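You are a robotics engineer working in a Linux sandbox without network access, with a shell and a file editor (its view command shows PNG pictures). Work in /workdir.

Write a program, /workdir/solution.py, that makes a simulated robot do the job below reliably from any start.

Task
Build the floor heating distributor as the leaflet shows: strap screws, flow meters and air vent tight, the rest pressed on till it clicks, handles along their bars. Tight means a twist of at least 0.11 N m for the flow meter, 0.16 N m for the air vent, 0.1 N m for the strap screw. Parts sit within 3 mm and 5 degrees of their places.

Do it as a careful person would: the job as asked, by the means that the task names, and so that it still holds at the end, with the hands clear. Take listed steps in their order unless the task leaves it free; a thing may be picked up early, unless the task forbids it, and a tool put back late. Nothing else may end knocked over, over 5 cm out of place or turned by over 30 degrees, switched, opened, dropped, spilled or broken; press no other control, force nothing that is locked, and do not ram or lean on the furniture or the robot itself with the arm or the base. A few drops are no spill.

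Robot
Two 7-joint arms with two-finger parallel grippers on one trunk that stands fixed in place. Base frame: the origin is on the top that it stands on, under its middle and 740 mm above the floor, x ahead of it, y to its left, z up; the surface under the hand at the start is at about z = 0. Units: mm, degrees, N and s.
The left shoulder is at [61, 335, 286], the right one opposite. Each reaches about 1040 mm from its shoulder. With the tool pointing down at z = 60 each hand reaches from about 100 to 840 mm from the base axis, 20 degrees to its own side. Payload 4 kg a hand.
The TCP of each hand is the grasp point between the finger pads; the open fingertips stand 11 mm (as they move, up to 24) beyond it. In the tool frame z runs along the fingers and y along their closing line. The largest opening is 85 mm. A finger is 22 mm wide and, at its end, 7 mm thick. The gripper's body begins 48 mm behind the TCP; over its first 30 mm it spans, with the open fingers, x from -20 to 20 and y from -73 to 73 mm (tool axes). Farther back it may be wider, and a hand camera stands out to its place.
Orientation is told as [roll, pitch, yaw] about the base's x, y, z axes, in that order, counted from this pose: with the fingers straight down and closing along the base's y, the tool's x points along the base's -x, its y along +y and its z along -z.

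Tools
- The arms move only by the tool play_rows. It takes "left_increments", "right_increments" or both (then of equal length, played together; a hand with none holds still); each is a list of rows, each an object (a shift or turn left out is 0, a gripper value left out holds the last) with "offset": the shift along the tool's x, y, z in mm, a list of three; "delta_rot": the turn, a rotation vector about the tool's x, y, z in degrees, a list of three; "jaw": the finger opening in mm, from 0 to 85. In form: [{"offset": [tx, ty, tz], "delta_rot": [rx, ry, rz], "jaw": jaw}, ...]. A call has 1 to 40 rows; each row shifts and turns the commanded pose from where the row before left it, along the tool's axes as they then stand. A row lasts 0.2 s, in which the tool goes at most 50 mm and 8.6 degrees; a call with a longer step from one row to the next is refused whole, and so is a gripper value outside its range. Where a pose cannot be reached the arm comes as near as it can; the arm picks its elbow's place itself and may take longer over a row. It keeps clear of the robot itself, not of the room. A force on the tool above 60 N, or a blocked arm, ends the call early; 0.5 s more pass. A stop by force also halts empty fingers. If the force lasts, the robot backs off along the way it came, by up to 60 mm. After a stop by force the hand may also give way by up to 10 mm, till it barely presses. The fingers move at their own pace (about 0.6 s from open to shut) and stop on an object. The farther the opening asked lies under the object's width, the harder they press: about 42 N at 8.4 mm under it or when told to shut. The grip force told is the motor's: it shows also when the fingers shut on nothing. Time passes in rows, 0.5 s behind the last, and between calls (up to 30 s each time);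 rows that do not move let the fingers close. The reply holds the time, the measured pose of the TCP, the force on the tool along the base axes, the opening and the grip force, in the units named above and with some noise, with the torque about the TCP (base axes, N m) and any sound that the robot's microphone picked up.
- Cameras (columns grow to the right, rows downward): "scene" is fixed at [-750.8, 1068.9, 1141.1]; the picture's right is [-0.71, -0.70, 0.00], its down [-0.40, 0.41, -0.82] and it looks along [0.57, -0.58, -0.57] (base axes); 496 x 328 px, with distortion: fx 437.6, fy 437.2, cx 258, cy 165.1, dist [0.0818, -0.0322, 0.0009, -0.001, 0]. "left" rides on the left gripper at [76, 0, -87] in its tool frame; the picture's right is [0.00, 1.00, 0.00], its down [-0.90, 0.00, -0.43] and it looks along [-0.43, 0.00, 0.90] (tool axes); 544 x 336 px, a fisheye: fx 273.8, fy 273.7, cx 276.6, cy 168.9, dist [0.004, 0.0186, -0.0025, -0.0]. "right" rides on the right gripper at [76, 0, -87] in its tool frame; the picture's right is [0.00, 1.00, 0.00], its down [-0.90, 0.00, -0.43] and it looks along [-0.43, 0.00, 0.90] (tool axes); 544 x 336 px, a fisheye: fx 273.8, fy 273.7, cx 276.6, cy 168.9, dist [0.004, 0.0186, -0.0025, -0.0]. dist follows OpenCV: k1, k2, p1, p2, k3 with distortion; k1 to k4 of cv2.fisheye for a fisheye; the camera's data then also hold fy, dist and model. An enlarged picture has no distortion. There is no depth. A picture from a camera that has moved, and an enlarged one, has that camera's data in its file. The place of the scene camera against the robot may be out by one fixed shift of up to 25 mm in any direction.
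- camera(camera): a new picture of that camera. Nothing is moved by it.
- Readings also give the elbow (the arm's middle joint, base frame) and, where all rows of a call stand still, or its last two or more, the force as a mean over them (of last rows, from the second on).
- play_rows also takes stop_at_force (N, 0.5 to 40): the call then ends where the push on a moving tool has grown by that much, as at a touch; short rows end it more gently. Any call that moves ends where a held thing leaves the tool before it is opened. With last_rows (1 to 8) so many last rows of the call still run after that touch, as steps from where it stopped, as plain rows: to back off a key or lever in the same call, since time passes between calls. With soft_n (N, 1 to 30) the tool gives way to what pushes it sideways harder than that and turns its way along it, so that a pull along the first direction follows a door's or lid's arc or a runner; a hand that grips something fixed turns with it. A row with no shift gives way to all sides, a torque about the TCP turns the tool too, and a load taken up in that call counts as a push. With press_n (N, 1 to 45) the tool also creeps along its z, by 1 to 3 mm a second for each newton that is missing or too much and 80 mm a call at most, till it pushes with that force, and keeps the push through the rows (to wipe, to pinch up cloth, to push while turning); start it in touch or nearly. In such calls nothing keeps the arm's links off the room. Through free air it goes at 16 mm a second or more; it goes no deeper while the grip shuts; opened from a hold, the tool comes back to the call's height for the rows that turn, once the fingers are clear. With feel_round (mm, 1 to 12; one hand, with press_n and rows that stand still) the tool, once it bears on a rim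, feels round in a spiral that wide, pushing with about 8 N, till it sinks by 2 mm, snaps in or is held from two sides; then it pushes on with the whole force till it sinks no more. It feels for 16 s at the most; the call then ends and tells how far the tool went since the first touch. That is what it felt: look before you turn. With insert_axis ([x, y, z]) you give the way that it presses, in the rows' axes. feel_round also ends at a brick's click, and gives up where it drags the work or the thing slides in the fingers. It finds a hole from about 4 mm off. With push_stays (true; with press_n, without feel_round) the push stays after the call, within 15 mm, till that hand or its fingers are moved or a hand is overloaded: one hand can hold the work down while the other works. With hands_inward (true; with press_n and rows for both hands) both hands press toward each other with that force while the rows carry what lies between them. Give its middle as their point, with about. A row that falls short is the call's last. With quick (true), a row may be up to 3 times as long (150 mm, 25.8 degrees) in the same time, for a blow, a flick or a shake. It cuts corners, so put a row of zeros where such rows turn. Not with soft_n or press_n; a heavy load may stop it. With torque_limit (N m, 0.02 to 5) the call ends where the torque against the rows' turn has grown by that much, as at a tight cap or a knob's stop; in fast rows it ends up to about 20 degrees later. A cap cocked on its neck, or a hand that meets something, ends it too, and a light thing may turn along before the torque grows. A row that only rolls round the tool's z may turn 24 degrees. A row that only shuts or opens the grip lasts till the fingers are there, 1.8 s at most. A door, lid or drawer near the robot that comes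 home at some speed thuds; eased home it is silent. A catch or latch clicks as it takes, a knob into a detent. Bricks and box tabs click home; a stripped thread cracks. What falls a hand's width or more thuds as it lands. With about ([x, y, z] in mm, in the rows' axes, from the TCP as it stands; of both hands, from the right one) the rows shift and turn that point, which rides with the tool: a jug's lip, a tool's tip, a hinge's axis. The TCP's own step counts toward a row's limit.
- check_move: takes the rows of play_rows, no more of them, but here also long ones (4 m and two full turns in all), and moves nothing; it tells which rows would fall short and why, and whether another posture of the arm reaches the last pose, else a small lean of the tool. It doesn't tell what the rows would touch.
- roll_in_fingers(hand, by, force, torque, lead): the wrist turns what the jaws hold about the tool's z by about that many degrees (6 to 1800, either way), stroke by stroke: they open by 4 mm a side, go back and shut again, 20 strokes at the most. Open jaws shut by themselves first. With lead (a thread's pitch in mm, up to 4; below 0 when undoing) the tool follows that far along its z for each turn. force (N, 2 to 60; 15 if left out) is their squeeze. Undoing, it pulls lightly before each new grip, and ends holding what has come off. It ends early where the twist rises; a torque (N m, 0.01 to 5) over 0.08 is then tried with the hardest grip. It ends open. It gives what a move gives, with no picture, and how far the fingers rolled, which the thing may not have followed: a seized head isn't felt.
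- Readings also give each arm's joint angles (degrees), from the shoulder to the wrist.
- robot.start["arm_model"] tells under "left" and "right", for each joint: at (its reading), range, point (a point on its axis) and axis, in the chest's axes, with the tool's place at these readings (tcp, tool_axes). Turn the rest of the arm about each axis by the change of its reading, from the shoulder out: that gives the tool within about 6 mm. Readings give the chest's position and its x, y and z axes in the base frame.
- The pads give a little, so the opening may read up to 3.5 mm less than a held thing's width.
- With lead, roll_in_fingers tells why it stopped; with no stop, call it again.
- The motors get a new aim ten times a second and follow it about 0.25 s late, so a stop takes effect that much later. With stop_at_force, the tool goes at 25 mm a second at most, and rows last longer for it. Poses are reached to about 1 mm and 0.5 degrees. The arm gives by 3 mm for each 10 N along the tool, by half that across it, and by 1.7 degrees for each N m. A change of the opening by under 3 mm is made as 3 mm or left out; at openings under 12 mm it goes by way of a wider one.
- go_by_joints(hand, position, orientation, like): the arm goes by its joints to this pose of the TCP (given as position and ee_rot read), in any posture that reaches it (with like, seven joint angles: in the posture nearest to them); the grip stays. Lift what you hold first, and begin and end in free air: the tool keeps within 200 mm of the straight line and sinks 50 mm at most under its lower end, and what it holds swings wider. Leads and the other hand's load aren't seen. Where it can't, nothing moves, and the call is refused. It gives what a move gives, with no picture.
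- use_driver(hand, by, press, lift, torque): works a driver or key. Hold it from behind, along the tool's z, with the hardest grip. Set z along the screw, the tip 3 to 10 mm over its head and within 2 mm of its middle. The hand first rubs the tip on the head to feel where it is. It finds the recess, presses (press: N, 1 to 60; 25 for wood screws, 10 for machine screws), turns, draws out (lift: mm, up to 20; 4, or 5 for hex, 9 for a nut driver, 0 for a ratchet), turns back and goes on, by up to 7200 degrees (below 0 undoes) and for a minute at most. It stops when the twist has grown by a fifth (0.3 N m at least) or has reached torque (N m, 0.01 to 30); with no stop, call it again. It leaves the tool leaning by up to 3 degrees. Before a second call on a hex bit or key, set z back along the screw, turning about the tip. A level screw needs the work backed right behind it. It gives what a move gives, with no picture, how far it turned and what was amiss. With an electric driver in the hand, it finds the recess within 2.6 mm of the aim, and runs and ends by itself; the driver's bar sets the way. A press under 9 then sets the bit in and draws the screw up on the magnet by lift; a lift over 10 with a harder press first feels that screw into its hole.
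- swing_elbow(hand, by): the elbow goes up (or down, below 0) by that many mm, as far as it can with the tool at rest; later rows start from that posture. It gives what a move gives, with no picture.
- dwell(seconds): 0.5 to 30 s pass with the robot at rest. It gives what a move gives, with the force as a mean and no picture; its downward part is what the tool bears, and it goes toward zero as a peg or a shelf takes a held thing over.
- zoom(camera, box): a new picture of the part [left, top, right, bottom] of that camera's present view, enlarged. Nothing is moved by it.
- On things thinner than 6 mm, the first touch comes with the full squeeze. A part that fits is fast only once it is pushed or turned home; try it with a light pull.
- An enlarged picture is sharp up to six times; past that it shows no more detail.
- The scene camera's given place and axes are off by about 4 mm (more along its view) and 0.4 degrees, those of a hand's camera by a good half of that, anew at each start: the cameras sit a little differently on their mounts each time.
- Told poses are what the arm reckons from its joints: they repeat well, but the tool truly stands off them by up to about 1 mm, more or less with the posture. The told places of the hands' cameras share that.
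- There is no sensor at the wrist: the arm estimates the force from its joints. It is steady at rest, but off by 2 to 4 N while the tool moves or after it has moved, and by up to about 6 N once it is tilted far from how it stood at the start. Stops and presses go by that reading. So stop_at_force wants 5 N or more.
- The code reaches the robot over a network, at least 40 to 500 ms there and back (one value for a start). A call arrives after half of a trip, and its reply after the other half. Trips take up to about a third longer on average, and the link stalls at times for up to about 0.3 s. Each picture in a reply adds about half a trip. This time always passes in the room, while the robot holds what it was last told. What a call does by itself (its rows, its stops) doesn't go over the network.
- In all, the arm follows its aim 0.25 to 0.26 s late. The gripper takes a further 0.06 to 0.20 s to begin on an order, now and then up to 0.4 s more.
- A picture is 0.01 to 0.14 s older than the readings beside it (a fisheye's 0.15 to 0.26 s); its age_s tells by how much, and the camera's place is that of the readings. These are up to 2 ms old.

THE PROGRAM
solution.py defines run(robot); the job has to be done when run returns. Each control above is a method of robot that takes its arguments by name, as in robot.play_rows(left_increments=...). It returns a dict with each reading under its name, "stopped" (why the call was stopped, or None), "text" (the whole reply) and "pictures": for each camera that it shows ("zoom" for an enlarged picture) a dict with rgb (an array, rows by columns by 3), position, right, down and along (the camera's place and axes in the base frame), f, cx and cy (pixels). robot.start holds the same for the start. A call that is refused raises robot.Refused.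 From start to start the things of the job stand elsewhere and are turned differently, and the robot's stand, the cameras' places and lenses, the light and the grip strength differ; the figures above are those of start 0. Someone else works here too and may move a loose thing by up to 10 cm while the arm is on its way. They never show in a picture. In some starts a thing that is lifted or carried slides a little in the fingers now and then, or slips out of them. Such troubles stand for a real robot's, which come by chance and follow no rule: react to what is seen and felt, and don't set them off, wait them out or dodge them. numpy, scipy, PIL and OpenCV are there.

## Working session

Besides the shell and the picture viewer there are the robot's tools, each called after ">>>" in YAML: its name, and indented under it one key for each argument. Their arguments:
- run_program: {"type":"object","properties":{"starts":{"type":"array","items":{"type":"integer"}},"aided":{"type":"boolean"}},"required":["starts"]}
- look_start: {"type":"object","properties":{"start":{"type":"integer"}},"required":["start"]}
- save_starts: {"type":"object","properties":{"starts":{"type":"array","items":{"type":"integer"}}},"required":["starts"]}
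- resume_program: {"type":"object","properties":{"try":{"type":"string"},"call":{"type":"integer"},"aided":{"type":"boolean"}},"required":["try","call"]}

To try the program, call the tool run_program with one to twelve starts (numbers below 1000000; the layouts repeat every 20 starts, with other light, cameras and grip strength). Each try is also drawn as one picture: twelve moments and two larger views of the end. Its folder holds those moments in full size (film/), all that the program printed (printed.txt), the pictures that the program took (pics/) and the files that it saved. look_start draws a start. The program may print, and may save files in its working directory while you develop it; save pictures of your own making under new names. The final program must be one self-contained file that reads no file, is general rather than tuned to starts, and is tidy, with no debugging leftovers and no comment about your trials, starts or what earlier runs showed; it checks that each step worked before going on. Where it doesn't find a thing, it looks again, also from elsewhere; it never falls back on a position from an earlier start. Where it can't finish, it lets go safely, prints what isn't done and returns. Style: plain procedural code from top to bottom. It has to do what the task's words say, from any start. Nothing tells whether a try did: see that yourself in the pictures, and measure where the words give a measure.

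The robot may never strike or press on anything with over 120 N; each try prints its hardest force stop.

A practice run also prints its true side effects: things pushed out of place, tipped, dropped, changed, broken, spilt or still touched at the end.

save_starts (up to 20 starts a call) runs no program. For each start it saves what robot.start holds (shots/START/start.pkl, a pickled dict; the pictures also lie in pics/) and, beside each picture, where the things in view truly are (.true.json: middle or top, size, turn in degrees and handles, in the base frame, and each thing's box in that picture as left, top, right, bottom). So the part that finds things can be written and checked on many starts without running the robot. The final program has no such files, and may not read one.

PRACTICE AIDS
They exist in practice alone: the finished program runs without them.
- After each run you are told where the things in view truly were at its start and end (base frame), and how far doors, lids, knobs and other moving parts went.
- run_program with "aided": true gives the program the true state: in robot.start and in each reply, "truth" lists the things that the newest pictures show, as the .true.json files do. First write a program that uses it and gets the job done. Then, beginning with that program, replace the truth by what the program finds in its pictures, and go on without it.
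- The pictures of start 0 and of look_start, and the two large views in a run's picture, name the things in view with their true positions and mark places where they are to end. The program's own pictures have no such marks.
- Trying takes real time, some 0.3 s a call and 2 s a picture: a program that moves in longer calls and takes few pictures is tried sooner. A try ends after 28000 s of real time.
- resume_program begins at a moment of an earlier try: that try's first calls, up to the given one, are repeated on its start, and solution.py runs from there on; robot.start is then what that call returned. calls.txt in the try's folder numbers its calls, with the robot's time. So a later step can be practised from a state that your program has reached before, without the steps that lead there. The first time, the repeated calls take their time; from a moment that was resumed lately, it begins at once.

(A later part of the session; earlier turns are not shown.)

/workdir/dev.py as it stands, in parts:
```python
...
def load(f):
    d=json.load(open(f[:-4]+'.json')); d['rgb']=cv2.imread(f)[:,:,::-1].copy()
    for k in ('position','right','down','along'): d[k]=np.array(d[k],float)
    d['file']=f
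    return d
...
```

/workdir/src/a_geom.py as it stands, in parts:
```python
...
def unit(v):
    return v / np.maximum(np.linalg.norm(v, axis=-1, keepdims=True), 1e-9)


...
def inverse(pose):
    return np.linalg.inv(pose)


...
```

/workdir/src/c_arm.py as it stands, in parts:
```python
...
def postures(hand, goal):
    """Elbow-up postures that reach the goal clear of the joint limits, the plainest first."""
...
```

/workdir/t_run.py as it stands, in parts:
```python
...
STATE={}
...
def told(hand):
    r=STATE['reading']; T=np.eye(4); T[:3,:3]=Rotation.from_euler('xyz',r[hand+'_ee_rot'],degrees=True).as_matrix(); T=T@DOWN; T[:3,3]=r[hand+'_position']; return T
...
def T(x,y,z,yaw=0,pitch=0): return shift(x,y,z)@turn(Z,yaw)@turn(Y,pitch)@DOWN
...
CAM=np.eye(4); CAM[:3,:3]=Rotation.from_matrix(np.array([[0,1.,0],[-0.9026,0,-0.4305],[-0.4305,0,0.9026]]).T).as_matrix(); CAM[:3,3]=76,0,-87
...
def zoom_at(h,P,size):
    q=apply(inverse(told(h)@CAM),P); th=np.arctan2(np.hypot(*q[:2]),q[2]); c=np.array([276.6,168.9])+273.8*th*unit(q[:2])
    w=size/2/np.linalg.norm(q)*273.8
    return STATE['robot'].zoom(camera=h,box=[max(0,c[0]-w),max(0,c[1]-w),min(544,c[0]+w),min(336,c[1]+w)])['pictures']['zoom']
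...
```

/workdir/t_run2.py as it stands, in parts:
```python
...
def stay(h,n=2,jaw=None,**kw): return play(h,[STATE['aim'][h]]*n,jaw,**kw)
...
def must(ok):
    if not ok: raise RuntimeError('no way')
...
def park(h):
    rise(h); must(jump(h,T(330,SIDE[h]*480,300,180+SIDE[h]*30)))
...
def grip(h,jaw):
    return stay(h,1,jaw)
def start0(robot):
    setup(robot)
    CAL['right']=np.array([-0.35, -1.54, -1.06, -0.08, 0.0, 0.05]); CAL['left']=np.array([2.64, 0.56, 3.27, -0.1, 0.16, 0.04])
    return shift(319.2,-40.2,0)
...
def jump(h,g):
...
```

```bash
cd /workdir; cat t_run.py t_run2.py; cat mk.sh dev.py dv.py mont.py
```

```text
HANDS=('left','right'); SIDE={'left':1,'right':-1}; UPPER_ARM,FOREARM,WRIST=421.,314.5,309.5
STATE={}
DOWN=np.diag([-1.,1,-1,1])
def told(hand):
    r=STATE['reading']; T=np.eye(4); T[:3,:3]=Rotation.from_euler('xyz',r[hand+'_ee_rot'],degrees=True).as_matrix(); T=T@DOWN; T[:3,3]=r[hand+'_position']; return T
def joints_of(h): return np.array(STATE['reading'][h+'_joint angles'],float)
def setup(robot):
    STATE['robot']=robot; STATE['reading']=r=robot.start; STATE['chest']=np.array(r['chest position']); STATE['model']={}
    for h in HANDS:
        m={k:np.array(v,float) for k,v in r['arm_model'][h].items()}; m['axis']=unit(m['axis']); m['tool']=shift(*m['tcp']); m['tool'][:3,:3]=Rotation.from_matrix(m['tool_axes'].T).as_matrix(); STATE['model'][h]=m
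    STATE['aim']={h:told(h) for h in HANDS}
def play(h,poses,jaw=None,**kw):
    rows=[];last=STATE['aim'][h]
    for p in poses:
        d=inverse(last)@p; rows.append({'offset':d[:3,3].tolist(),'delta_rot':rotvec(d).tolist(),**({} if jaw is None else {'jaw':jaw})}); last=p
    for i in range(0,len(rows),40): STATE['reading']=STATE['robot'].play_rows(**{h+'_increments':rows[i:i+40]},**kw)
    STATE['aim'][h]=last
    if STATE['reading']['stopped']: STATE['aim'][h]=told(h)
    return STATE['reading']
def by_joints(h,goal,q):
    e=Rotation.from_matrix((goal@DOWN)[:3,:3]).as_euler('xyz',degrees=True)
    STATE['reading']=STATE['robot'].go_by_joints(hand=h,position=goal[:3,3].tolist(),orientation=e.tolist(),like=[float(x) for x in q])
    STATE['aim'][h]=goal
def T(x,y,z,yaw=0,pitch=0): return shift(x,y,z)@turn(Z,yaw)@turn(Y,pitch)@DOWN
def go(h,goal,jaw=None,v=True):
    q0=joints_of(h); t0=STATE['reading']['time']
    best=None
    for ex in (0,360,-360):
        ps=between(STATE['aim'][h],goal,ex); tr=rehearse(h,q0,ps)
        if tr is not None: best=(ps,tr); break
    if best:
        play(h,best[0],jaw); pred=best[1][-1]
    else:
        pred=next(postures(h,goal),None)
        if pred is None: print('no posture',goal[:3,3]); return False
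        by_joints(h,goal,pred)
    if v: print(h,'rows' if best else 'joints',round(STATE['reading']['time']-t0,1),'err',(told(h)[:3,3]-goal[:3,3]).round(1),rotvec(inverse(goal)@told(h)).round(1),'q',joints_of(h),'pred',pred.round(0))
    return True
CAM=np.eye(4); CAM[:3,:3]=Rotation.from_matrix(np.array([[0,1.,0],[-0.9026,0,-0.4305],[-0.4305,0,0.9026]]).T).as_matrix(); CAM[:3,3]=76,0,-87
def jump(h,g):
    q=next(postures(h,g),None)
    if q is None: print('no posture',h,g[:3,3]); return False
    by_joints(h,g,q); return True
def zoom_at(h,P,size):
    q=apply(inverse(told(h)@CAM),P); th=np.arctan2(np.hypot(*q[:2]),q[2]); c=np.array([276.6,168.9])+273.8*th*unit(q[:2])
    w=size/2/np.linalg.norm(q)*273.8
    return STATE['robot'].zoom(camera=h,box=[max(0,c[0]-w),max(0,c[1]-w),min(544,c[0]+w),min(336,c[1]+w)])['pictures']['zoom']
def look(h,P,d,yaw,tilt,sizes):
    g=T(0,0,0,yaw,25.5-tilt); g[:3,3]=np.array(P)-(g@CAM)[:3,2]*d-(g@CAM)[:3,3]
    if next(postures(h,g),None) is None: print('skip',P,yaw); return
    a=STATE['aim'][h]
    if a[2,3]<199: play(h,between(a,shift(0,0,200-a[2,3])@a))
    up=shift(0,0,max(0,200-g[2,3]))@g
    if not jump(h,up): return
    play(h,between(up,g)+[g]*2)
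    for s in sizes: zoom_at(h,P,s)
def sh(t,h):
    r=STATE['reading']; print(t,r['time'],r[h+'_position'],r[h+'_ee_rot'],'F',r[h+'_ft_force'],'T',r[h+'_wrist_torque'],'w',r[h+'_grip_width'],r[h+'_gripper_force'],extra())
def extra():
    return ' | '.join(l for l in STATE['reading']['text'].split('\n') if not l.startswith(('time','left_','right_','chest','left joints','right joints')))
def frame(p,z,y):
    z=unit(np.array(z,float)); y=unit(np.array(y,float)-z*(z@y)); F=np.eye(4); F[:3,:3]=np.array([np.cross(y,z),y,z]).T; F[:3,3]=p; return F

CAL={'left':np.zeros(6),'right':np.zeros(6)}
def cal_pose(c): return shift(*c[:3])@turn(c[3:],1)
def view_from(h,p):
    Tm=np.eye(4); Tm[:3,:3]=Rotation.from_matrix(np.array([p['right'],p['down'],p['along']],float).T).as_matrix(); Tm[:3,3]=p['position']
    rgb=np.asarray(p['rgb']); fr=np.zeros(rgb.shape[:2],np.float32); fr[3:-3,3:-3]=1
    return dict(told=Tm,pose=Tm@cal_pose(CAL[h]),f=p['f'],centre=np.array([p['cx'],p['cy']]),rgb=rgb,gradients=gradients(rgb),free=fr)
def snap(h,P,size): return view_from(h,zoom_at(h,np.array(P,float),size))
def stay(h,n=2,jaw=None,**kw): return play(h,[STATE['aim'][h]]*n,jaw,**kw)
def calibrate(h,views,plate,reaches=(5,3,2,1.2,0.8)):
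    shape=SHAPES['plate']
    for reach in reaches:
        found=[edge_search(v,shape,plate,reach,900) for v in views]
        slopes=[10*edge_slopes(v,f,[twisted(plate,0.1*np.eye(6)[k]) for k in (0,1,2,5)]+[twisted(v['pose'],-0.1*np.eye(6)[k]) for k in range(6)]) for v,f in zip(views,found)]
        x=solve_edges(found,slopes,reach,np.r_[0.1,0.1,1e5,0.1,1,1,1,20,20,20])
        plate=twisted(plate,np.r_[x[:3],0,0,x[3]])@plate; CAL[h]=CAL[h]+x[4:]
        for v in views: v['pose']=v['told']@cal_pose(CAL[h])
    print(h,'cal',CAL[h].round(2).tolist(),'plate',plate[:3,3].round(2),round(heading(plate[:3,0]),2),[round(edge_score([edge_search(v,shape,plate,0.6,900)]),2) for v in views])
    return plate
def line(h,goal,jaw=None,step=40,settle=0,**kw): return play(h,between(STATE['aim'][h],goal,0,step)+[goal]*settle,jaw,**kw)
def exact(h,goal,jaw=None):
    line(h,goal,jaw,settle=2)
def draw(name,view,items):
    im=view['rgb'][:,:,::-1].copy()
    for shape,pose in items:
        eye=apply(inverse(pose),view['pose'][:3,3]); sc=view['f']/np.linalg.norm(eye)
        P,_=outline(shape,eye,3/sc)
        for u in project(view,apply(pose,P)):
            x,y=u.round().astype(int)
            if 0<=x<im.shape[1] and 0<=y<im.shape[0]: im[y,x]=(0,255,0)
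    cv2.imwrite(name+'.png',im)
def pp(p): return str(p[:3,3].round(1))+str(rotvec(p).round(1))
def must(ok):
    if not ok: raise RuntimeError('no way')
def rise(h,z=220):
    a=STATE['aim'][h]
    if a[2,3]<z-1: line(h,shift(0,0,z-a[2,3])@a)
def park(h):
    rise(h); must(jump(h,T(330,SIDE[h]*480,300,180+SIDE[h]*30)))
def over(h,g,z=220,jaw=None):
    rise(h,z); must(go(h,shift(0,0,max(0,z-g[2,3]))@g,jaw,v=False))
def press(h,n,rows=5,**kw):
    r=stay(h,rows,press_n=n,**kw); STATE['aim'][h]=told(h); return r
def grip(h,jaw):
    return stay(h,1,jaw)
def start0(robot):
    setup(robot)
    CAL['right']=np.array([-0.35, -1.54, -1.06, -0.08, 0.0, 0.05]); CAL['left']=np.array([2.64, 0.56, 3.27, -0.1, 0.16, 0.04])
    return shift(319.2,-40.2,0)
def togo(h,g): return (told(h)[:3,3]-g[:3,3]).round(1)
def dwell(s=1): STATE['reading']=STATE['robot'].dwell(seconds=s)
def locate(h,kind,pose,tool,free=(0,1,2,5),size=120,spots=((0,0,0),),name=None):
    over(h,tool); line(h,tool,settle=3)
    vs=[snap(h,apply(pose,s),size) for s in spots]
    now,s=fit(vs,SHAPES[kind],pose,free,(5,4,3,2,1,1)); print(kind,pp(now),round(s,2))
    if name: draw(name,vs[0],[(SHAPES[kind],now)])
    return now
def press(h,n,rows=5,**kw):
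    r=stay(h,rows,press_n=n,**kw); STATE['aim'][h]=told(h)@shift(0,0,0.3*max(0,-told(h)[:3,2]@r[h+'_ft_force'])); return r
def sync(h):
    stay(h,2); d=togo(h,STATE['aim'][h]); STATE['aim'][h]=told(h)
    if np.abs(d).max()>1: print('sync',d)
def pick(h,kind,pose,G,opening,free=(0,1,5),size=100,sym=False,hover=45,jaw=0):
    over(h,pose@G,jaw=opening); grip(h,opening)
    for hv in (hover+30,hover):
        line(h,shift(0,0,hv)@pose@G,settle=3)
        v=snap(h,apply(pose,np.concatenate([p['corners'] for p in SHAPES[kind]]).mean(0)),size)
        pose,s=fit([v],SHAPES[kind],pose,free,(5,4,3,2,1,1)); print(kind,pp(pose),round(s,2))
    draw('pick_'+kind.replace(' ','_'),v,[(SHAPES[kind],pose)])
    g=pose@G; line(h,shift(0,0,10)@g); line(h,g,step=5,settle=2,stop_at_force=8); sh('at',h); print(togo(h,g))
    grip(h,jaw); sh('grip',h); grasp=inverse(told(h))@pose
    line(h,shift(0,0,30)@g,step=15); rise(h,170); stay(h,3)
    return in_hand(h,kind,grasp,size)
def in_hand(h,kind,grasp,size,free=(0,1,2,4),name='held'):
    c=np.concatenate([p['corners'] for p in SHAPES[kind]]).mean(0)
    v=snap(h,apply(told(h)@grasp,c),size)
    now,s=fit([v],SHAPES[kind],told(h)@grasp,free,(3,2,1,1),axes=told(h)); print(name,pp(now@inverse(told(h)@grasp)@told(h)@inverse(told(h))),'d',(inverse(told(h))@now-grasp)[:3,3].round(1),round(s,2),'w',STATE['reading'][h+'_grip_width']); draw(name+'_'+kind.replace(' ','_'),v,[(SHAPES[kind],now)])
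    return inverse(told(h))@now
def other(h): return 'left' if h=='right' else 'right'
def handover(a,kind,grasp,depth,opening,size=100,jaw=0):
    """depth: part z of the taker's TCP"""
    b=other(a); s=SIDE[a]
    A=frame([330,s*20,300],[0,-s,-1],[s,0,0]); must(jump(a,A)); stay(a,2)
    part=told(a)@grasp
    def goal(part): return frame(apply(part,[0,0,depth]),-part[:3,2],A[:3,2]*k)
    for k in (1,-1):
        if next(postures(b,goal(part)@shift(0,0,-120)),None) is not None: break
    must(jump(b,goal(part)@shift(0,0,-120))); grip(b,opening)
    line(b,goal(part)@shift(0,0,-35),settle=3)
    c=np.concatenate([p['corners'] for p in SHAPES[kind]]).mean(0)
    va=snap(a,apply(part,c),size); vb=snap(b,apply(part,c),size)
    p2,sc=fit([vb],SHAPES[kind],part,(0,1),(4,3,2,1,1),axes=vb['pose']); print('taker sees',(p2-part)[:3,3].round(1),round(sc,2))
    p2,sc=fit([va,vb],SHAPES[kind],part,(0,1,2,3,4),(4,3,2,1,1),axes=part); print('both see',(p2-part)[:3,3].round(1),round(angle_between(p2[:3,2],part[:3,2]),1),round(sc,2))
    draw('ho_a_'+kind.replace(' ','_'),va,[(SHAPES[kind],p2)]); draw('ho_b_'+kind.replace(' ','_'),vb,[(SHAPES[kind],p2)])
    part=p2; g=goal(part); line(b,g,step=10,settle=2,stop_at_force=6); sh('taker at',b); print(togo(b,g))
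    grip(b,jaw); sh('taker grip',b); sh('giver',a); new=inverse(told(b))@part
    grip(a,STATE['reading'][a+'_grip_width']+16); line(a,STATE['aim'][a]@shift(0,0,-80)); stay(b,2)
    new=in_hand(b,kind,new,size,name='taken')
    line(b,STATE['aim'][b]@shift(0,0,-40)); park(a)
    return new
def roll(h,**kw):
    STATE['reading']=r=STATE['robot'].roll_in_fingers(hand=h,**kw); STATE['aim'][h]=told(h); sh('roll',h)
def lying(x,y,z,yaw,tilt,L): return shift(x,y,z)@turn(Z,yaw)@turn(Y,tilt)@shift(0,0,-L/2)
def side_grasp(pose,along,tip,beyond=24.2):
    p=apply(pose,[0,0,along]); p[2]=tip+beyond
    return inverse(pose)@T(*p,heading(pose[:3,2]))
def upright(h,grasp,at,yaw):
    """tool pose that stands the held part upright at 'at'"""
    g=T(0,0,0,yaw); z=(g@grasp)[:3,2]; g=turn(unit(np.cross(z,Z)),angle_between(z,Z))@g
    return shift(*(np.array(at)-(g@grasp)[:3,3]))@g
def touch(h,xy,z0,yaw,deep=14):
    g=T(xy[0],xy[1],z0+24.2,yaw); line(h,shift(0,0,g[2,3]-STATE['aim'][h][2,3])@STATE['aim'][h]); must(go(h,g,v=False)); grip(h,0)
    line(h,shift(0,0,-deep)@g,step=2,stop_at_force=5); z=told(h)[2,3]-24.2; print('top at',round(z,2),extra()[:20]); line(h,g); return z
def spin(h,deg,lead=0,step=24,**kw):
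    n=int(abs(deg)/step)+1; a=STATE['aim'][h]
    return play(h,[a@turn(Z,deg*i/n)@shift(0,0,lead*deg/360*i/n) for i in range(1,n+1)],**kw)
def jump(h,g):
    q1=next(postures(h,g),None)
    if q1 is None: print('no posture',h,g[:3,3]); return False
    q0=joints_of(h); n=int(np.abs(q1-q0).max()/70)+1
    for i in range(1,n+1):
        q=q0+(q1-q0)*i/n; p=arm_pose(h,q)[0] if i<n else g
        try: by_joints(h,p,q)
        except STATE['robot'].Refused: print('refused',q.round()); line(h,p)
    return True

def seat_on(h,kind,grasp,at,yaw,start,host,hostpose,name,feel=6):
    g=upright(h,grasp,at,yaw); over(h,g,220); line(h,shift(0,0,start+25)@g,settle=3)
    v=snap(h,np.array(at)+[0,0,start],130)
    now,s=fit([v],SHAPES[host],hostpose,(0,1),(2,1,1)); print(host,(now-hostpose)[:3,3].round(1),s); draw('hover_'+name,v,[(SHAPES[host],now),(SHAPES[kind],told(h)@grasp)])
    g=shift(*(now-hostpose)[:3,3])@g
    line(h,shift(0,0,start+3)@g,settle=3); print(togo(h,g)); zoom_at(h,np.array(at)+[0,0,start],70)
    line(h,shift(0,0,-3)@g,step=3,stop_at_force=5); sh('down',h); print(togo(h,g))
    if togo(h,g)[2]>start-2:
        r=stay(h,3,press_n=feel,feel_round=3); sh('feel',h); STATE['aim'][h]=told(h); print(togo(h,g))
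    return g
#!/bin/sh
cat src/a_geom.py src/a1_parts.py src/b_fit.py src/c_arm.py t_run.py t_run2.py "$1" > solution.py
import json,glob,cv2,numpy as np,os,sys
def load(f):
    d=json.load(open(f[:-4]+'.json')); d['rgb']=cv2.imread(f)[:,:,::-1].copy()
    for k in ('position','right','down','along'): d[k]=np.array(d[k],float)
    d['file']=f
    return d
from scipy.spatial.transform import Rotation as Rot
CAL0=np.array([-0.13,-1.19,-0.53,0.03,-0.06,-0.08])
def proj(p,P,c=np.zeros(6)):
    A=np.array([p['right'],p['down'],p['along']])
    q=(np.atleast_2d(P)-p['position'])@A.T
    q=Rot.from_rotvec(c[3:],degrees=True).inv().apply(q-c[:3])
    return np.c_[p['cx']+p['f']*q[:,0]/q[:,2],p['cy']+p['f']*q[:,1]/q[:,2]]
def ortho(f,O,U,V,ur,vr,s,c=CAL0,step=10,gain=1.3):
    p=load(f); O,U,V=map(np.array,(O,U,V))
    us=np.arange(ur[0],ur[1],1/s); vs=np.arange(vr[1],vr[0],-1/s)
    uu,vv=np.meshgrid(us,vs); P=O+uu.reshape(-1,1)*U+vv.reshape(-1,1)*V
    uv=proj(p,P,c).reshape(*uu.shape,2).astype(np.float32)
    im=cv2.remap(p['rgb'][:,:,::-1].copy(),uv[...,0],uv[...,1],cv2.INTER_CUBIC)
    im=np.clip(im*gain,0,255).astype(np.uint8); ov=im.copy()
    for u in range(int(np.ceil(ur[0]/step))*step,int(ur[1]),step):
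        x=int(round((u-ur[0])*s)); cv2.line(ov,(x,0),(x,im.shape[0]),(0,255,0),1); cv2.putText(im,str(u),(x+1,10),0,0.35,(0,255,255),1)
    for v in range(int(np.ceil(vr[0]/step))*step,int(vr[1]),step):
        y=int(round((vr[1]-v)*s)); cv2.line(ov,(0,y),(im.shape[1],y),(0,255,0),1); cv2.putText(im,str(v),(1,y-1),0,0.35,(0,255,255),1)
    return cv2.addWeighted(im,0.75,ov,0.25,0)
def sheet(rows,out):
    R=[]
    for r in rows:
        H=max(i.shape[0] for i in r); R.append(np.hstack([np.pad(i,((0,H-i.shape[0]),(0,4),(0,0))) for i in r]))
    W=max(r.shape[1] for r in R); cv2.imwrite(out,np.vstack([np.pad(r,((0,4),(0,W-r.shape[1]),(0,0))) for r in R]))
from dev import *
exec(open('/workdir/src/a_geom.py').read()); exec(open('/workdir/src/b_fit.py').read())
def view_of(f,c=np.zeros(6)):
    p=load(f); T=np.eye(4); T[:3,:3]=Rot.from_matrix(np.array([p['right'],p['down'],p['along']]).T).as_matrix(); T[:3,3]=p['position']
    fr=np.zeros(p['rgb'].shape[:2],np.float32); fr[3:-3,3:-3]=1
    return dict(pose=T@shift(*c[:3])@turn(c[3:],1),f=p['f'],centre=np.array([p['cx'],p['cy']]),rgb=p['rgb'],gradients=gradients(p['rgb']),free=fr,file=f)
def overlay(view,items,s=1,gain=1.2):
    im=cv2.resize(np.clip(view['rgb'][:,:,::-1]*gain,0,255).astype(np.uint8),None,fx=s,fy=s)
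    for shape,pose in items:
        eye=apply(inverse(pose),view['pose'][:3,3]); sc=view['f']/np.linalg.norm(eye)
        P,_=outline(shape,eye,3/sc/s)
        for u in project(view,apply(pose,P)):
            x,y=((u+0.5)*s-0.5).round().astype(int)
            if 0<=x<im.shape[1] and 0<=y<im.shape[0]: im[y,x]=(0,255,0)
    return im
def fit_shape(fn,params,freep,groups,reaches=(2,1.2,0.8,0.6),count=900,vshift=True):
    """groups: list of [views, pose, free dofs]; each view also gets a small image shift"""
    params=dict(params)
    for reach in reaches:
        shape=fn(**params); alts=[fn(**{**params,k:params[k]+0.1}) for k in freep]
        found=[];slopes=[]; nv=sum(len(g[0]) for g in groups); nd=sum(len(g[2]) for g in groups)
        n=len(freep)+nd+2*nv; o=len(freep); vi=len(freep)+nd; info=[]
        for g in groups:
            views,pose,free=g; frame=shift(*pose[:3,3])
            for v in views:
                f=edge_search(v,shape,pose,reach,count); J=np.zeros((len(f['points']),n))
                eye=apply(inverse(pose),v['pose'][:3,3])
                L=apply(inverse(pose),f['points'])
                # attach each point to its nearest model edge
                E=np.concatenate([p['edges'] for p in shape]); a,b=E[:,0],E[:,1]
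                t=np.clip(((L[:,None]-a)*(b-a)).sum(2)/((b-a)**2).sum(1),0,1); d=np.linalg.norm(L[:,None]-a-t[...,None]*(b-a),axis=2); k=d.argmin(1); t=t[np.arange(len(k)),k][:,None]
                pid=np.concatenate([[i]*len(p['edges']) for i,p in enumerate(shape)])
                for j,alt in enumerate(alts):
                    def mv(Q):
                        D=np.zeros_like(Q)
                        for i in set(pid[k]):
                            m=pid[k]==i; C=alt[i]['corners']; D[m]=C[np.linalg.norm(Q[m][:,None]-C,axis=2).argmin(1)]-Q[m]
                        return D
                    dL=mv(a[k])*(1-t)+mv(b[k])*t
                    J[:,j]=((project(v,apply(pose,L+dL))-f['pixels'])*f['normal']).sum(1)/f['scale']*10
                if free: J[:,o:o+len(free)]=10*edge_slopes(v,f,[twisted(frame,0.1*np.eye(6)[k]) for k in free])
                J[:,vi:vi+2]=f['normal']; info.append((v,vi,f['scale'])); vi+=2
                found.append(f);slopes.append(J)
            o+=len(free)
        x=solve_edges(found,slopes,reach,np.r_[np.full(len(freep)+nd,0.3),np.full(2*nv,15. if vshift else 1e5)])
        for j,k in enumerate(freep): params[k]+=x[j]
        o=len(freep)
        for g in groups:
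            tw=np.zeros(6); tw[list(g[2])]=x[o:o+len(g[2])]; o+=len(g[2]); g[1]=twisted(shift(*g[1][:3,3]),tw)@g[1]
        for v,i,sc in info: v['centre']=v['centre']+x[i:i+2]*sc
    print({k:round(float(v),2) for k,v in params.items()}, 'score',[round(float(edge_score([f])),2) for f in found])
    for g in groups: print(g[1][:3,3].round(2),rotvec(g[1]).round(2))
    return params
import cv2,numpy as np,glob,sys,os
def mont(fs,out,cols=4,size=None,gain=1.0):
    ims=[]
    for f in fs:
        im=cv2.imread(f)
        if size: 
            s=size/max(im.shape[:2]); im=cv2.resize(im,None,fx=s,fy=s,interpolation=cv2.INTER_AREA)
        im=np.clip(im*gain,0,255).astype(np.uint8)
        cv2.putText(im,os.path.basename(f)[:-4],(4,14),0,0.45,(0,255,255),1)
        ims.append(im)
    H=max(i.shape[0] for i in ims);W=max(i.shape[1] for i in ims)
    rows=(len(ims)+cols-1)//cols
    M=np.zeros((rows*H,cols*W,3),np.uint8)
    for k,i in enumerate(ims): M[k//cols*H:k//cols*H+i.shape[0],k%cols*W:k%cols*W+i.shape[1]]=i
    cv2.imwrite(out,M)
if __name__=='__main__':
    a=sys.argv
    mont(a[4:],a[1],int(a[2]),int(a[3]) or None)
```

View /workdir/start0/pics/000_scene.png

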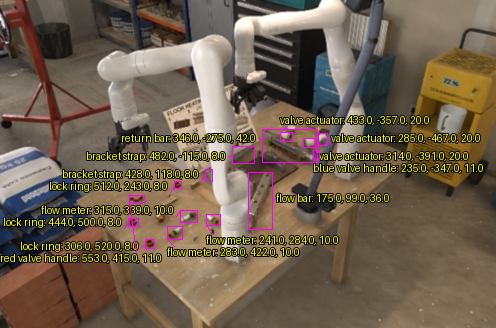

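View /workdir/runs/004_start0/pics/003_zoom.png

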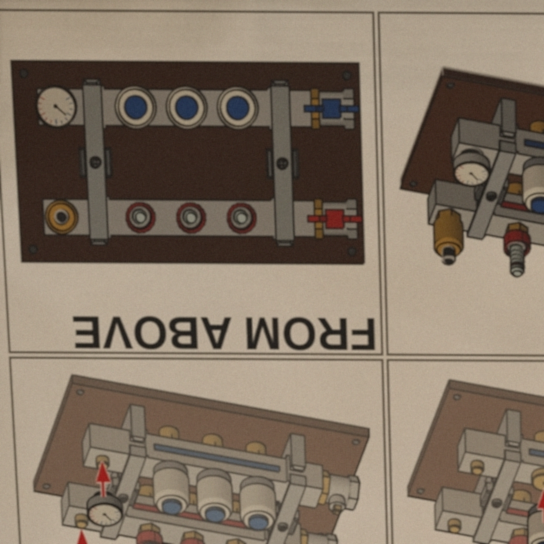

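```bash
cd /workdir; ls runs; ls runs/028_start0 | head; ls shots/1 shots/1/pics; cat shots/1/pics/*scene.true.json | head -c 2500; echo; python -c "
import pickle
d=pickle.load(open('shots/1/start.pkl','rb'))
print(d.keys()); print(d['arm_model']); print({k:(v.keys()) for k,v in d['pictures'].items()}); print(d['text'])
"
```

```text
002_start1
003_start0
004_start0
005_start0
006_start0
007_start0
008_start0
009_start0
010_start0
011_start0
012_start0
013_start0
014_start0
015_start0
016_start0
017_start0
018_start0
019_start0
020_start0
021_start0
022_start0
023_start0
024_start0
025_start0
026_start0
027_start0
028_start0
calls.txt
film
film.png
held_actuator.png
held_air_vent.png
held_blue_handle.png
held_thermometer.png
ho_a_actuator.png
ho_a_air_vent.png
ho_b_actuator.png
shots/1:
pics
start.pkl

shots/1/pics:
000_left.json
000_left.png
000_left.true.json
000_right.json
000_right.png
000_right.true.json
000_scene.json
000_scene.png
000_scene.true.json
{"time_s": 0.0, "things": [{"name": "flow bar", "centre": [346.0, 395.0, 42.0], "size": [310.0, 40.0, 72.0], "yaw": 0.0, "tilt": 0, "foot_top_z": [6.0, 78.0], "box": [153, 146, 171, 170]}, {"name": "return bar", "centre": [312.0, -6.0, 31.0], "size": [310.0, 40.0, 72.0], "yaw": 177.0, "tilt": 90, "foot_top_z": [8.0, 54.0], "box": [243, 82, 295, 159]}, {"name": "bracket strap", "centre": [489.0, 235.0, 8.0], "size": [18.0, 146.0, 15.0], "yaw": 2.0, "tilt": 0, "foot_top_z": [0.0, 15.0], "box": [168, 103, 206, 129]}, {"name": "bracket strap", "centre": [475.0, 73.0, 8.0], "size": [18.0, 146.0, 15.0], "yaw": -6.0, "tilt": 0, "foot_top_z": [0.0, 15.0], "box": [208, 87, 245, 108]}, {"name": "flow meter", "centre": [439.0, 335.0, 10.0], "size": [25.0, 25.0, 61.0], "yaw": 86.0, "tilt": 96, "foot_top_z": [-5.0, 26.0], "box":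 [161, 135, 179, 147]}, {"name": "flow meter", "centre": [353.0, 564.0, 10.0], "size": [25.0, 25.0, 61.0], "yaw": 34.0, "tilt": 96, "foot_top_z": [-5.0, 26.0], "box": [114, 191, 133, 203]}, {"name": "flow meter", "centre": [126.0, 409.0, 10.0], "size": [25.0, 25.0, 61.0], "yaw": -160.0, "tilt": 96, "foot_top_z": [-5.0, 26.0], "box": [187, 221, 203, 234]}, {"name": "lock ring", "centre": [242.0, 621.0, 8.0], "size": [29.0, 29.0, 15.0], "yaw": -128.0, "tilt": 0, "foot_top_z": [0.0, 15.0], "box": [118, 228, 128, 237]}, {"name": "lock ring", "centre": [321.0, 631.0, 8.0], "size": [29.0, 29.0, 15.0], "yaw": -119.0, "tilt": 0, "foot_top_z": [0.0, 15.0], "box": [105, 210, 115, 219]}, {"name": "lock ring", "centre": [169.0, 590.0, 8.0], "size": [29.0, 29.0, 15.0], "yaw": -56.0, "tilt": 0, "foot_top_z": [0.0, 15.0], "box": [137, 242, 147, 251]}, {"name": "valve actuator", "centre": [366.0, -181.0, 20.0], "size": [40.0, 40.0, 52.0], "yaw": 63.0, "tilt": 90, "foot_top_z": [0.0, 40.0], "box": [295, 79, 310, 90]}, {"name": "valve actuator", "centre": [158.0, 144.0, 20.0], "size": [40.0, 40.0, 52.0], "yaw": -71.0, "tilt": 90, "foot_top_z": [0.0, 40.0], "box": [249, 170, 265, 187]}, {"name": "valve actuator", "centre": [233.0, -374.0, 20.0], "size": [40.0, 40.0, 52.0], "yaw": 38.0, "tilt": 90, "foot_top_z": [0.0, 40.0], "box": [358, 79, 375, 93]}, {"name": "red valve handle", "centre": [648.0, 473.0, 11.0], "size": [54.0, 18.0, 21.0], "yaw": -76.0, "tilt": 0, "foot_top_z": [0.0, 21.0], "box": [104, 108, 113, 114]}, {"name": "blue valve handle", "centre": [270.0, -268.0, 11.0], "size": [54.0, 18.0, 21.0], "yaw": -69.0, "tilt": 0, "foot_top_z": [0.0, 21.0], "box
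dict_keys(['stopped', 'text', 'time', 'left_position', 'left_ee_rot', 'left_ft_force', 'left_wrist_torque', 'left_grip_width', 'left_gripper_force', 'left_joint angles', 'left_elbow', 'right_position', 'right_ee_rot', 'right_ft_force', 'right_wrist_torque', 'right_grip_width', 'right_gripper_force', 'right_joint angles', 'right_elbow', 'chest position', 'chest axes', 'pictures', 'arm_model'])
{'left': {'at': [-22.72, 23.21, 23.71, 81.46, -9.33, 77.28, -133.21], 'range': [[-175.0, 175.0], [-126.0, 126.0], [-175.0, 175.0], [2.0, 145.0], [-175.0, 175.0], [-117.0, 117.0], [-175.0, 175.0]], 'point': [[60.0, 330.0, -128.3], [57.9, 335.0, 0.0], [131.9, 372.9, 193.4], [212.8, 400.4, 385.7], [356.5, 544.1, 338.8], [427.4, 619.3, 315.5], [427.4, 619.2, 148.0]], 'axis': [[0.0, 0.0, -1.0], [-0.3863, 0.9224, 0.0], [0.3635, 0.1522, 0.9191], [-0.6945, 0.7018, 0.1584], [0.668, 0.7108, -0.2203], [-0.7287, 0.6849, 0.0003], [-0.0003, 0.0002, -1.0]], 'slides': [False, False, False, False, False, False, False], 'tcp': [427.4, 619.2, 6.0], 'tool_axes': [[-1.0, 0.0002, 0.0003], [0.0002, 1.0, 0.0002], [-0.0003, 0.0002, -1.0]]}, 'right': {'at': [48.41, 24.32, 0.03, 81.38, -0.02, 74.25, 131.64], 'range': [[-175.0, 175.0], [-126.0, 126.0], [-175.0, 175.0], [2.0, 145.0], [-175.0, 175.0], [-117.0, 117.0], [-175.0, 175.0]], 'point': [[60.0, -330.0, -128.3], [64.0, -333.6, 0.0], [126.3, -273.0, 191.7], [179.1, -203.9, 383.4], [307.6, -49.7, 327.0], [375.2, 26.6, 298.4], [375.1, 26.9, 130.9]], 'axis': [[0.0, 0.0, 1.0], [-0.7479, 0.6638, 0.0], [-0.2734, -0.3081, -0.9112], [-0.7476, 0.6642, -0.0002], [-0.6394, -0.7197, 0.2706], [-0.7475, 0.6642, 0.0001], [-0.0004, -0.0007, 1.0]], 'slides': [False, False, False, False, False, False, False], 'tcp': [375.2, 27.0, -11.1], 'tool_axes': [[-1.0, -0.0003, -0.0004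], [-0.0003, 1.0, 0.0007], [0.0004, 0.0007, -1.0]]}}
{'scene': dict_keys(['position', 'right', 'down', 'along', 'f', 'cx', 'cy', 'fy', 'dist', 'model', 'age_s', 'rgb']), 'right': dict_keys(['position', 'right', 'down', 'along', 'f', 'cx', 'cy', 'fy', 'dist', 'model', 'age_s', 'rgb']), 'left': dict_keys(['position', 'right', 'down', 'along', 'f', 'cx', 'cy', 'fy', 'dist', 'model', 'age_s', 'rgb'])}
time: 0.0
left_position: [427.1, 619.6, 291.7]
left_ee_rot: [0.0, 0.0, 0.0]
left_ft_force: [0.0, 0.0, 0.0]
left_wrist_torque: [0.0, 0.0, 0.0]
left_grip_width: 85.1
left_gripper_force: 0.1
left_joint angles: [-22.7, 23.2, 23.7, 81.5, -9.3, 77.3, -133.2]
left_elbow: [213.0, 400.0, 672.1]
right_position: [375.2, 27.0, 274.4]
right_ee_rot: [0.0, 0.0, 0.0]
right_ft_force: [0.0, 0.0, 0.0]
right_wrist_torque: [0.0, 0.0, 0.0]
right_grip_width: 85.1
right_gripper_force: 0.1
right_joint angles: [48.4, 24.3, 0.0, 81.4, 0.0, 74.3, 131.6]
right_elbow: [179.0, -204.0, 669.2]
chest position: [-0.1, -0.2, 285.9]
chest axes: [[1.0, 0.0004, 0.0], [-0.0004, 1.0, 0.0], [0.0, 0.0, 1.0]]
```

```bash
cd /workdir; cat > tmp/e30.py <<'EOF'
def run(robot):
    plate=start0(robot)
    park('right'); park('left')
    # right looks at the left gripper from two sides, at several openings
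    A=T(330,60,330,180); must(jump('left',A)); stay('left',2)
    def cam_at(h,eye,P,up=Z):
        z=unit(np.array(P,float)-eye); x=unit(np.cross(z,up)); C=np.eye(4); C[:3,:3]=np.array([x,np.cross(z,x),z]).T; C[:3,3]=eye
        return C@inverse(CAM)
    for roll_ in (Z,-Z,X,-X):
        g=cam_at('right',np.array([330,-420,430.]),[330,60,430],roll_)
        if next(postures('right',g),None) is not None: break
    must(jump('right',g)); stay('right',2)
    for yaw in (180,90):
        must(jump('left',T(330,60,330,yaw))); 
        for w in ((85,) if yaw==180 else (85,40,0)):
            grip('left',w); stay('left',2); zoom_at('right',np.array([330,60,410.]),280); print(yaw,w,told('left').round(2).tolist())
    grip('left',85)
    STATE['reading']=robot.camera(camera='right')
    park('left')
    for eye,P in (([420,-300,400.],[0,0,400]),([150,-520,450.],[0,0,450]),([330,-480,330.],[570,-40,120]),([200,-60,400.],[570,-40,120]),([570,-100,600.],[570,-40,100])):
        for roll_ in (Z,X,-Z,-X,Y,-Y):
            g=cam_at('right',np.array(eye),P,roll_)
            if next(postures('right',g),None) is not None and g[2,3]>290: break
        else: print('none',eye); continue
        must(jump('right',g)); stay('right',2); zoom_at('right',np.array(P,float),560); STATE['reading']=r=robot.camera(camera='right'); print([t['name'] for t in r.get('truth',[])] if isinstance(r.get('truth'),list) else r.get('truth'))
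    park('right')
    for P in ([144,325,0],[386,408,0]):
        must(jump('left',T(P[0]+60,P[1]+40,330,200))); stay('left',2); r=robot.zoom(camera='left',box=[200,60,350,210]); print(r.get('truth'))
EOF
./mk.sh tmp/e30.py
```

```text
(no output)
```

>>> run_program:
  starts: [0]
  aided: true

```text
start 0: the program crashed; ended at 53 s after 29 calls; force stops 0; side effects: none; picture: runs/029_start0/film.png
truly, at the start (base frame, mm): flow bar middle [175.0, 99.0, 36.0], turned -61.0 degrees; return bar middle [346.0, -275.0, 42.0], turned 0.0 degrees; bracket strap middle [428.0, 118.0, 8.0], turned -110.0 degrees; bracket strap middle [482.0, -115.0, 8.0], turned 8.0 degrees; flow meter middle [241.0, 284.0, 10.0], turned -1.0 degrees; flow meter middle [315.0, 339.0, 10.0], turned 84.0 degrees; flow meter middle [283.0, 422.0, 10.0], turned -78.0 degrees; lock ring middle [444.0, 500.0, 8.0], turned -90.0 degrees; lock ring middle [306.0, 520.0, 8.0], turned -89.0 degrees; lock ring middle [512.0, 243.0, 8.0], turned -26.0 degrees; valve actuator middle [433.0, -357.0, 20.0], turned 13.0 degrees; valve actuator middle [314.0, -391.0, 20.0], turned -123.0 degrees; valve actuator middle [285.0, -467.0, 20.0], turned -40.0 degrees; red valve handle middle [553.0, 415.0, 11.0], turned 56.0 degrees; blue valve handle middle [235.0, -347.0, 11.0], turned 152.0 degrees; strap screw middle [210.0, 392.0, 4.0], turned 113.0 degrees
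truly, at the end (base frame, mm): flow bar middle [175.0, 99.0, 36.0], turned -61.0 degrees; return bar middle [346.0, -275.0, 42.0], turned 0.0 degrees; bracket strap middle [428.0, 118.0, 8.0], turned -110.0 degrees; bracket strap middle [482.0, -115.0, 8.0], turned 8.0 degrees; flow meter middle [241.0, 284.0, 10.0], turned -1.0 degrees; flow meter middle [315.0, 339.0, 10.0], turned 84.0 degrees; flow meter middle [283.0, 422.0, 10.0], turned -78.0 degrees; lock ring middle [444.0, 500.0, 8.0], turned -90.0 degrees; lock ring middle [306.0, 520.0, 8.0], turned -89.0 degrees; lock ring middle [512.0, 243.0, 8.0], turned -26.0 degrees; valve actuator middle [433.0, -357.0, 20.0], turned 13.0 degrees; valve actuator middle [314.0, -391.0, 20.0], turned -123.0 degrees; valve actuator middle [285.0, -467.0, 20.0], turned -40.0 degrees; red valve handle middle [553.0, 415.0, 11.0], turned 56.0 degrees; blue valve handle middle [235.0, -347.0, 11.0], turned 152.0 degrees; strap screw middle [210.0, 392.0, 4.0], turned 113.0 degrees
refused [-68.  54. -35. 120. -51. 102. 152.]
180 85 [[1.0, 0.0, -0.0, 330.2], [0.0, -1.0, -0.0, 59.7], [-0.0, 0.0, -1.0, 330.3], [0.0, 0.0, 0.0, 1.0]]
90 85 [[-0.0, -1.0, 0.0, 330.1], [-1.0, -0.0, -0.0, 59.8], [0.0, -0.0, -1.0, 330.1], [0.0, 0.0, 0.0, 1.0]]
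90 40 [[-0.0, -1.0, 0.0, 330.1], [-1.0, -0.0, -0.0, 59.8], [0.0, -0.0, -1.0, 330.1], [0.0, 0.0, 0.0, 1.0]]
90 0 [[-0.0, -1.0, 0.0, 330.1], [-1.0, -0.0, -0.0, 59.8], [0.0, -0.0, -1.0, 330.1], [0.0, 0.0, 0.0, 1.0]]
Traceback (most recent call last):
  File "solution.py", line 587, in run
    park('left')
    ~~~~^^^^^^^^
  File "solution.py", line 471, in park
    rise(h); must(jump(h,T(330,SIDE[h]*480,300,180+SIDE[h]*30)))
                  ~~~~^^^^^^^^^^^^^^^^^^^^^^^^^^^^^^^^^^^^^^^^^
  File "solution.py", line 552, in jump
    q0=joints_of(h); n=int(np.abs(q1-q0).max()/70)+1
  File "solution.py", line 376, in joints_of
    def joints_of(h): return np.array(STATE['reading'][h+'_joint angles'],float)
                                      ~~~~~~~~~~~~~~~~^^^^^^^^^^^^^^^^^^^
KeyError: 'left_joint angles'
```

```bash
cd /workdir; ls runs/029_start0/pics; grep -n -i refus runs/029_start0/calls.txt | head -3; python mont.py tmp/m.png 2 0 runs/029_start0/pics/*zoom.png; sed -i "s/STATE\['reading'\]=robot.camera/robot.camera/; s/STATE\['reading'\]=r=robot.camera/r=robot.camera/" tmp/e30.py; ./mk.sh tmp/e30.py
```

```text
000_left.json
000_left.png
000_right.json
000_right.png
000_scene.json
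000_scene.png
021_zoom.json
021_zoom.png
027_zoom.json
027_zoom.png
030_zoom.json
030_zoom.png
034_zoom.json
034_zoom.png
036_right.json
036_right.png
```

View /workdir/tmp/m.png

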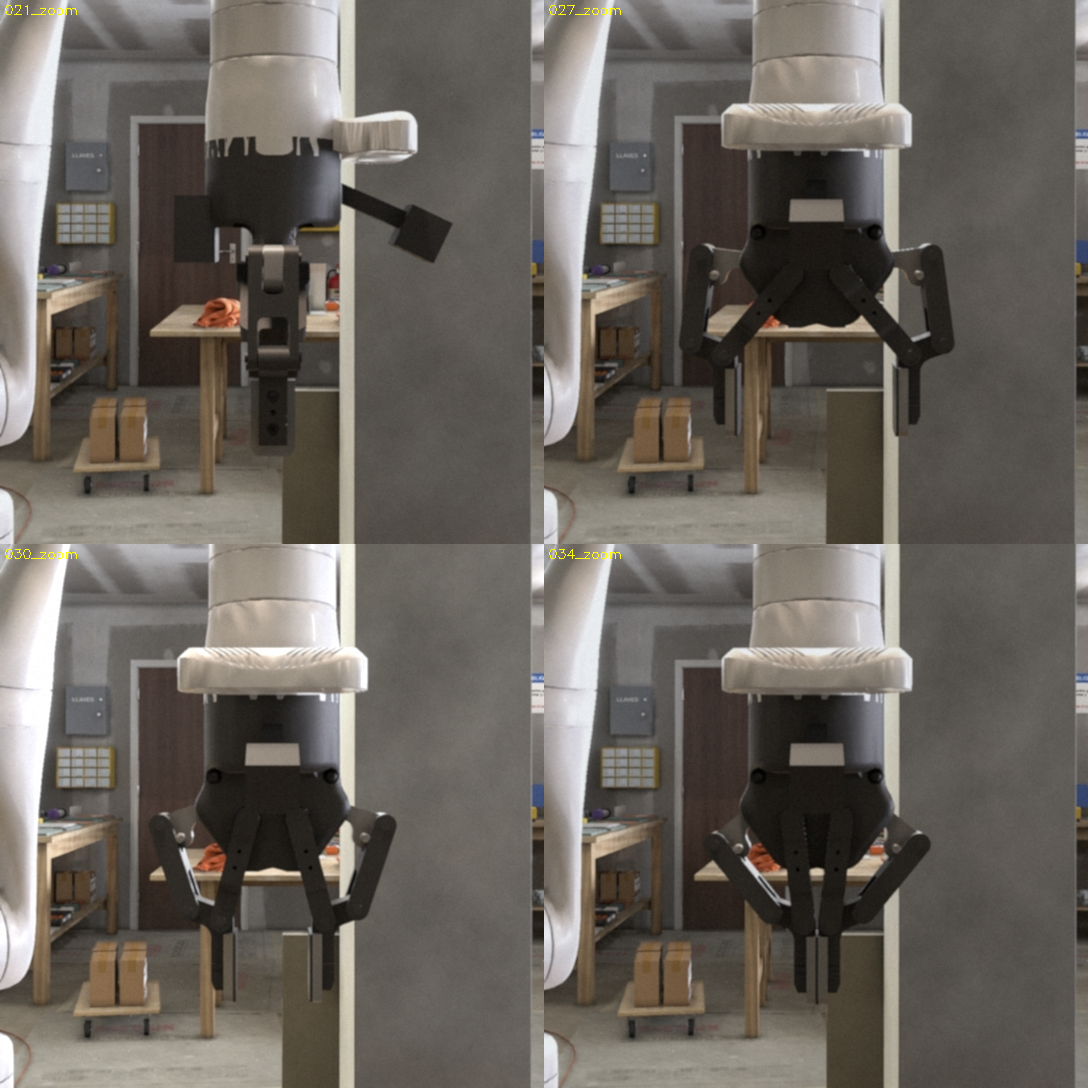

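>>> run_program:
  starts: [0]
  aided: true

```text
start 0: the program ran to its end; ended at 112 s after 57 calls; force stops 0; side effects: none; picture: runs/030_start0/film.png
truly, at the start (base frame, mm): flow bar middle [175.0, 99.0, 36.0], turned -61.0 degrees; return bar middle [346.0, -275.0, 42.0], turned 0.0 degrees; bracket strap middle [428.0, 118.0, 8.0], turned -110.0 degrees; bracket strap middle [482.0, -115.0, 8.0], turned 8.0 degrees; flow meter middle [241.0, 284.0, 10.0], turned -1.0 degrees; flow meter middle [315.0, 339.0, 10.0], turned 84.0 degrees; flow meter middle [283.0, 422.0, 10.0], turned -78.0 degrees; lock ring middle [444.0, 500.0, 8.0], turned -90.0 degrees; lock ring middle [306.0, 520.0, 8.0], turned -89.0 degrees; lock ring middle [512.0, 243.0, 8.0], turned -26.0 degrees; valve actuator middle [433.0, -357.0, 20.0], turned 13.0 degrees; valve actuator middle [314.0, -391.0, 20.0], turned -123.0 degrees; valve actuator middle [285.0, -467.0, 20.0], turned -40.0 degrees; red valve handle middle [553.0, 415.0, 11.0], turned 56.0 degrees; blue valve handle middle [235.0, -347.0, 11.0], turned 152.0 degrees; strap screw middle [210.0, 392.0, 4.0], turned 113.0 degrees
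truly, at the end (base frame, mm): flow bar middle [175.0, 99.0, 36.0], turned -61.0 degrees; return bar middle [346.0, -275.0, 42.0], turned 0.0 degrees; bracket strap middle [428.0, 118.0, 8.0], turned -110.0 degrees; bracket strap middle [482.0, -115.0, 8.0], turned 8.0 degrees; flow meter middle [241.0, 284.0, 10.0], turned -1.0 degrees; flow meter middle [315.0, 339.0, 10.0], turned 84.0 degrees; flow meter middle [283.0, 422.0, 10.0], turned -78.0 degrees; lock ring middle [444.0, 500.0, 8.0], turned -90.0 degrees; lock ring middle [306.0, 520.0, 8.0], turned -89.0 degrees; lock ring middle [512.0, 243.0, 8.0], turned -26.0 degrees; valve actuator middle [433.0, -357.0, 20.0], turned 13.0 degrees; valve actuator middle [314.0, -391.0, 20.0], turned -123.0 degrees; valve actuator middle [285.0, -467.0, 20.0], turned -40.0 degrees; red valve handle middle [553.0, 415.0, 11.0], turned 56.0 degrees; blue valve handle middle [235.0, -347.0, 11.0], turned 152.0 degrees; strap screw middle [210.0, 392.0, 4.0], turned 113.0 degrees
.0]}, {'name': 'blue valve handle', 'centre': [235.0, -347.0, 11.0], 'size': [54.0, 18.0, 21.0], 'yaw': 152.0, 'tilt': 0, 'foot_top_z': [0.0, 21.0]}, {'name': 'strap screw', 'centre': [210.0, 392.0, 4.0], 'size': [11.0, 11.0, 20.0], 'yaw': 113.0, 'tilt': 79, 'foot_top_z': [-3.0, 12.0]}]
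[{'name': 'flow bar', 'centre': [175.0, 99.0, 36.0], 'size': [310.0, 40.0, 72.0], 'yaw': -61.0, 'tilt': 0, 'foot_top_z': [0.0, 72.0]}, {'name': 'return bar', 'centre': [346.0, -275.0, 42.0], 'size': [310.0, 40.0, 72.0], 'yaw': 0.0, 'tilt': 0, 'foot_top_z': [6.0, 78.0]}, {'name': 'bracket strap', 'centre': [428.0, 118.0, 8.0], 'size': [18.0, 146.0, 15.0], 'yaw': -110.0, 'tilt': 1, 'foot_top_z': [0.0, 17.0]}, {'name': 'bracket strap', 'centre': [482.0, -115.0, 8.0], 'size': [18.0, 146.0, 15.0], 'yaw': 8.0, 'tilt': 0, 'foot_top_z': [0.0, 15.0]}, {'name': 'flow meter', 'centre': [241.0, 284.0, 10.0], 'size': [25.0, 25.0, 61.0], 'yaw': -1.0, 'tilt': 96, 'foot_top_z': [-5.0, 26.0]}, {'name': 'flow meter', 'centre': [315.0, 339.0, 10.0], 'size': [25.0, 25.0, 61.0], 'yaw': 84.0, 'tilt': 96, 'foot_top_z': [-5.0, 26.0]}, {'name': 'flow meter', 'centre': [283.0, 422.0, 10.0], 'size': [25.0, 25.0, 61.0], 'yaw': -78.0, 'tilt': 96, 'foot_top_z': [-5.0, 26.0]}, {'name': 'lock ring', 'centre': [444.0, 500.0, 8.0], 'size': [29.0, 29.0, 15.0], 'yaw': -90.0, 'tilt': 0, 'foot_top_z': [0.0, 15.0]}, {'name': 'lock ring', 'centre': [306.0, 520.0, 8.0], 'size': [29.0, 29.0, 15.0], 'yaw': -89.0, 'tilt': 0, 'foot_top_z': [0.0, 15.0]}, {'name': 'lock ring', 'centre': [512.0, 243.0, 8.0], 'size': [29.0, 29.0, 15.0], 'yaw': -26.0, 'tilt': 0, 'foot_top_z': [0.0, 15.0]}, {'name': 'valve actuator', 'centre': [433.0, -357.0, 20.0], 'size': [40.0, 40.0, 52.0], 'yaw': 13.0, 'tilt': 90, 'foot_top_z': [0.0, 40.0]}, {'name': 'valve actuator', 'centre': [314.0, -391.0, 20.0], 'size': [40.0, 40.0, 52.0], 'yaw': -123.0, 'tilt': 90, 'foot_top_z': [0.0, 40.0]}, {'name': 'valve actuator', 'centre': [285.0, -467.0, 20.0], 'size': [40.0, 40.0, 52.0], 'yaw': -40.0, 'tilt': 90, 'foot_top_z': [0.0, 40.0]}, {'name': 'red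 valve handle', 'centre': [553.0, 415.0, 11.0], 'size': [54.0, 18.0, 21.0], 'yaw': 56.0, 'tilt': 0, 'foot_top_z': [0.0, 21.0]}, {'name': 'blue valve handle', 'centre': [235.0, -347.0, 11.0], 'size': [54.0, 18.0, 21.0], 'yaw': 152.0, 'tilt': 0, 'foot_top_z': [0.0, 21.0]}, {'name': 'strap screw', 'centre': [210.0, 392.0, 4.0], 'size': [11.0, 11.0, 20.0], 'yaw': 113.0, 'tilt': 79, 'foot_top_z': [-3.0, 12.0]}]
```

```bash
cd /workdir; ls runs/030_start0/pics/*.png | tr '\n' ' '; python mont.py tmp/m.png 3 0 $(ls runs/030_start0/pics/*zoom.png | tail -7 | head -5); python mont.py tmp/m2.png 2 0 $(ls runs/030_start0/pics/*right.png | tail -5)
```

```text
runs/030_start0/pics/000_left.png runs/030_start0/pics/000_right.png runs/030_start0/pics/000_scene.png runs/030_start0/pics/021_zoom.png runs/030_start0/pics/027_zoom.png runs/030_start0/pics/030_zoom.png runs/030_start0/pics/034_zoom.png runs/030_start0/pics/036_right.png runs/030_start0/pics/046_zoom.png runs/030_start0/pics/047_right.png runs/030_start0/pics/054_zoom.png runs/030_start0/pics/055_right.png runs/030_start0/pics/062_zoom.png runs/030_start0/pics/063_right.png runs/030_start0/pics/069_zoom.png runs/030_start0/pics/073_zoom.png 
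```

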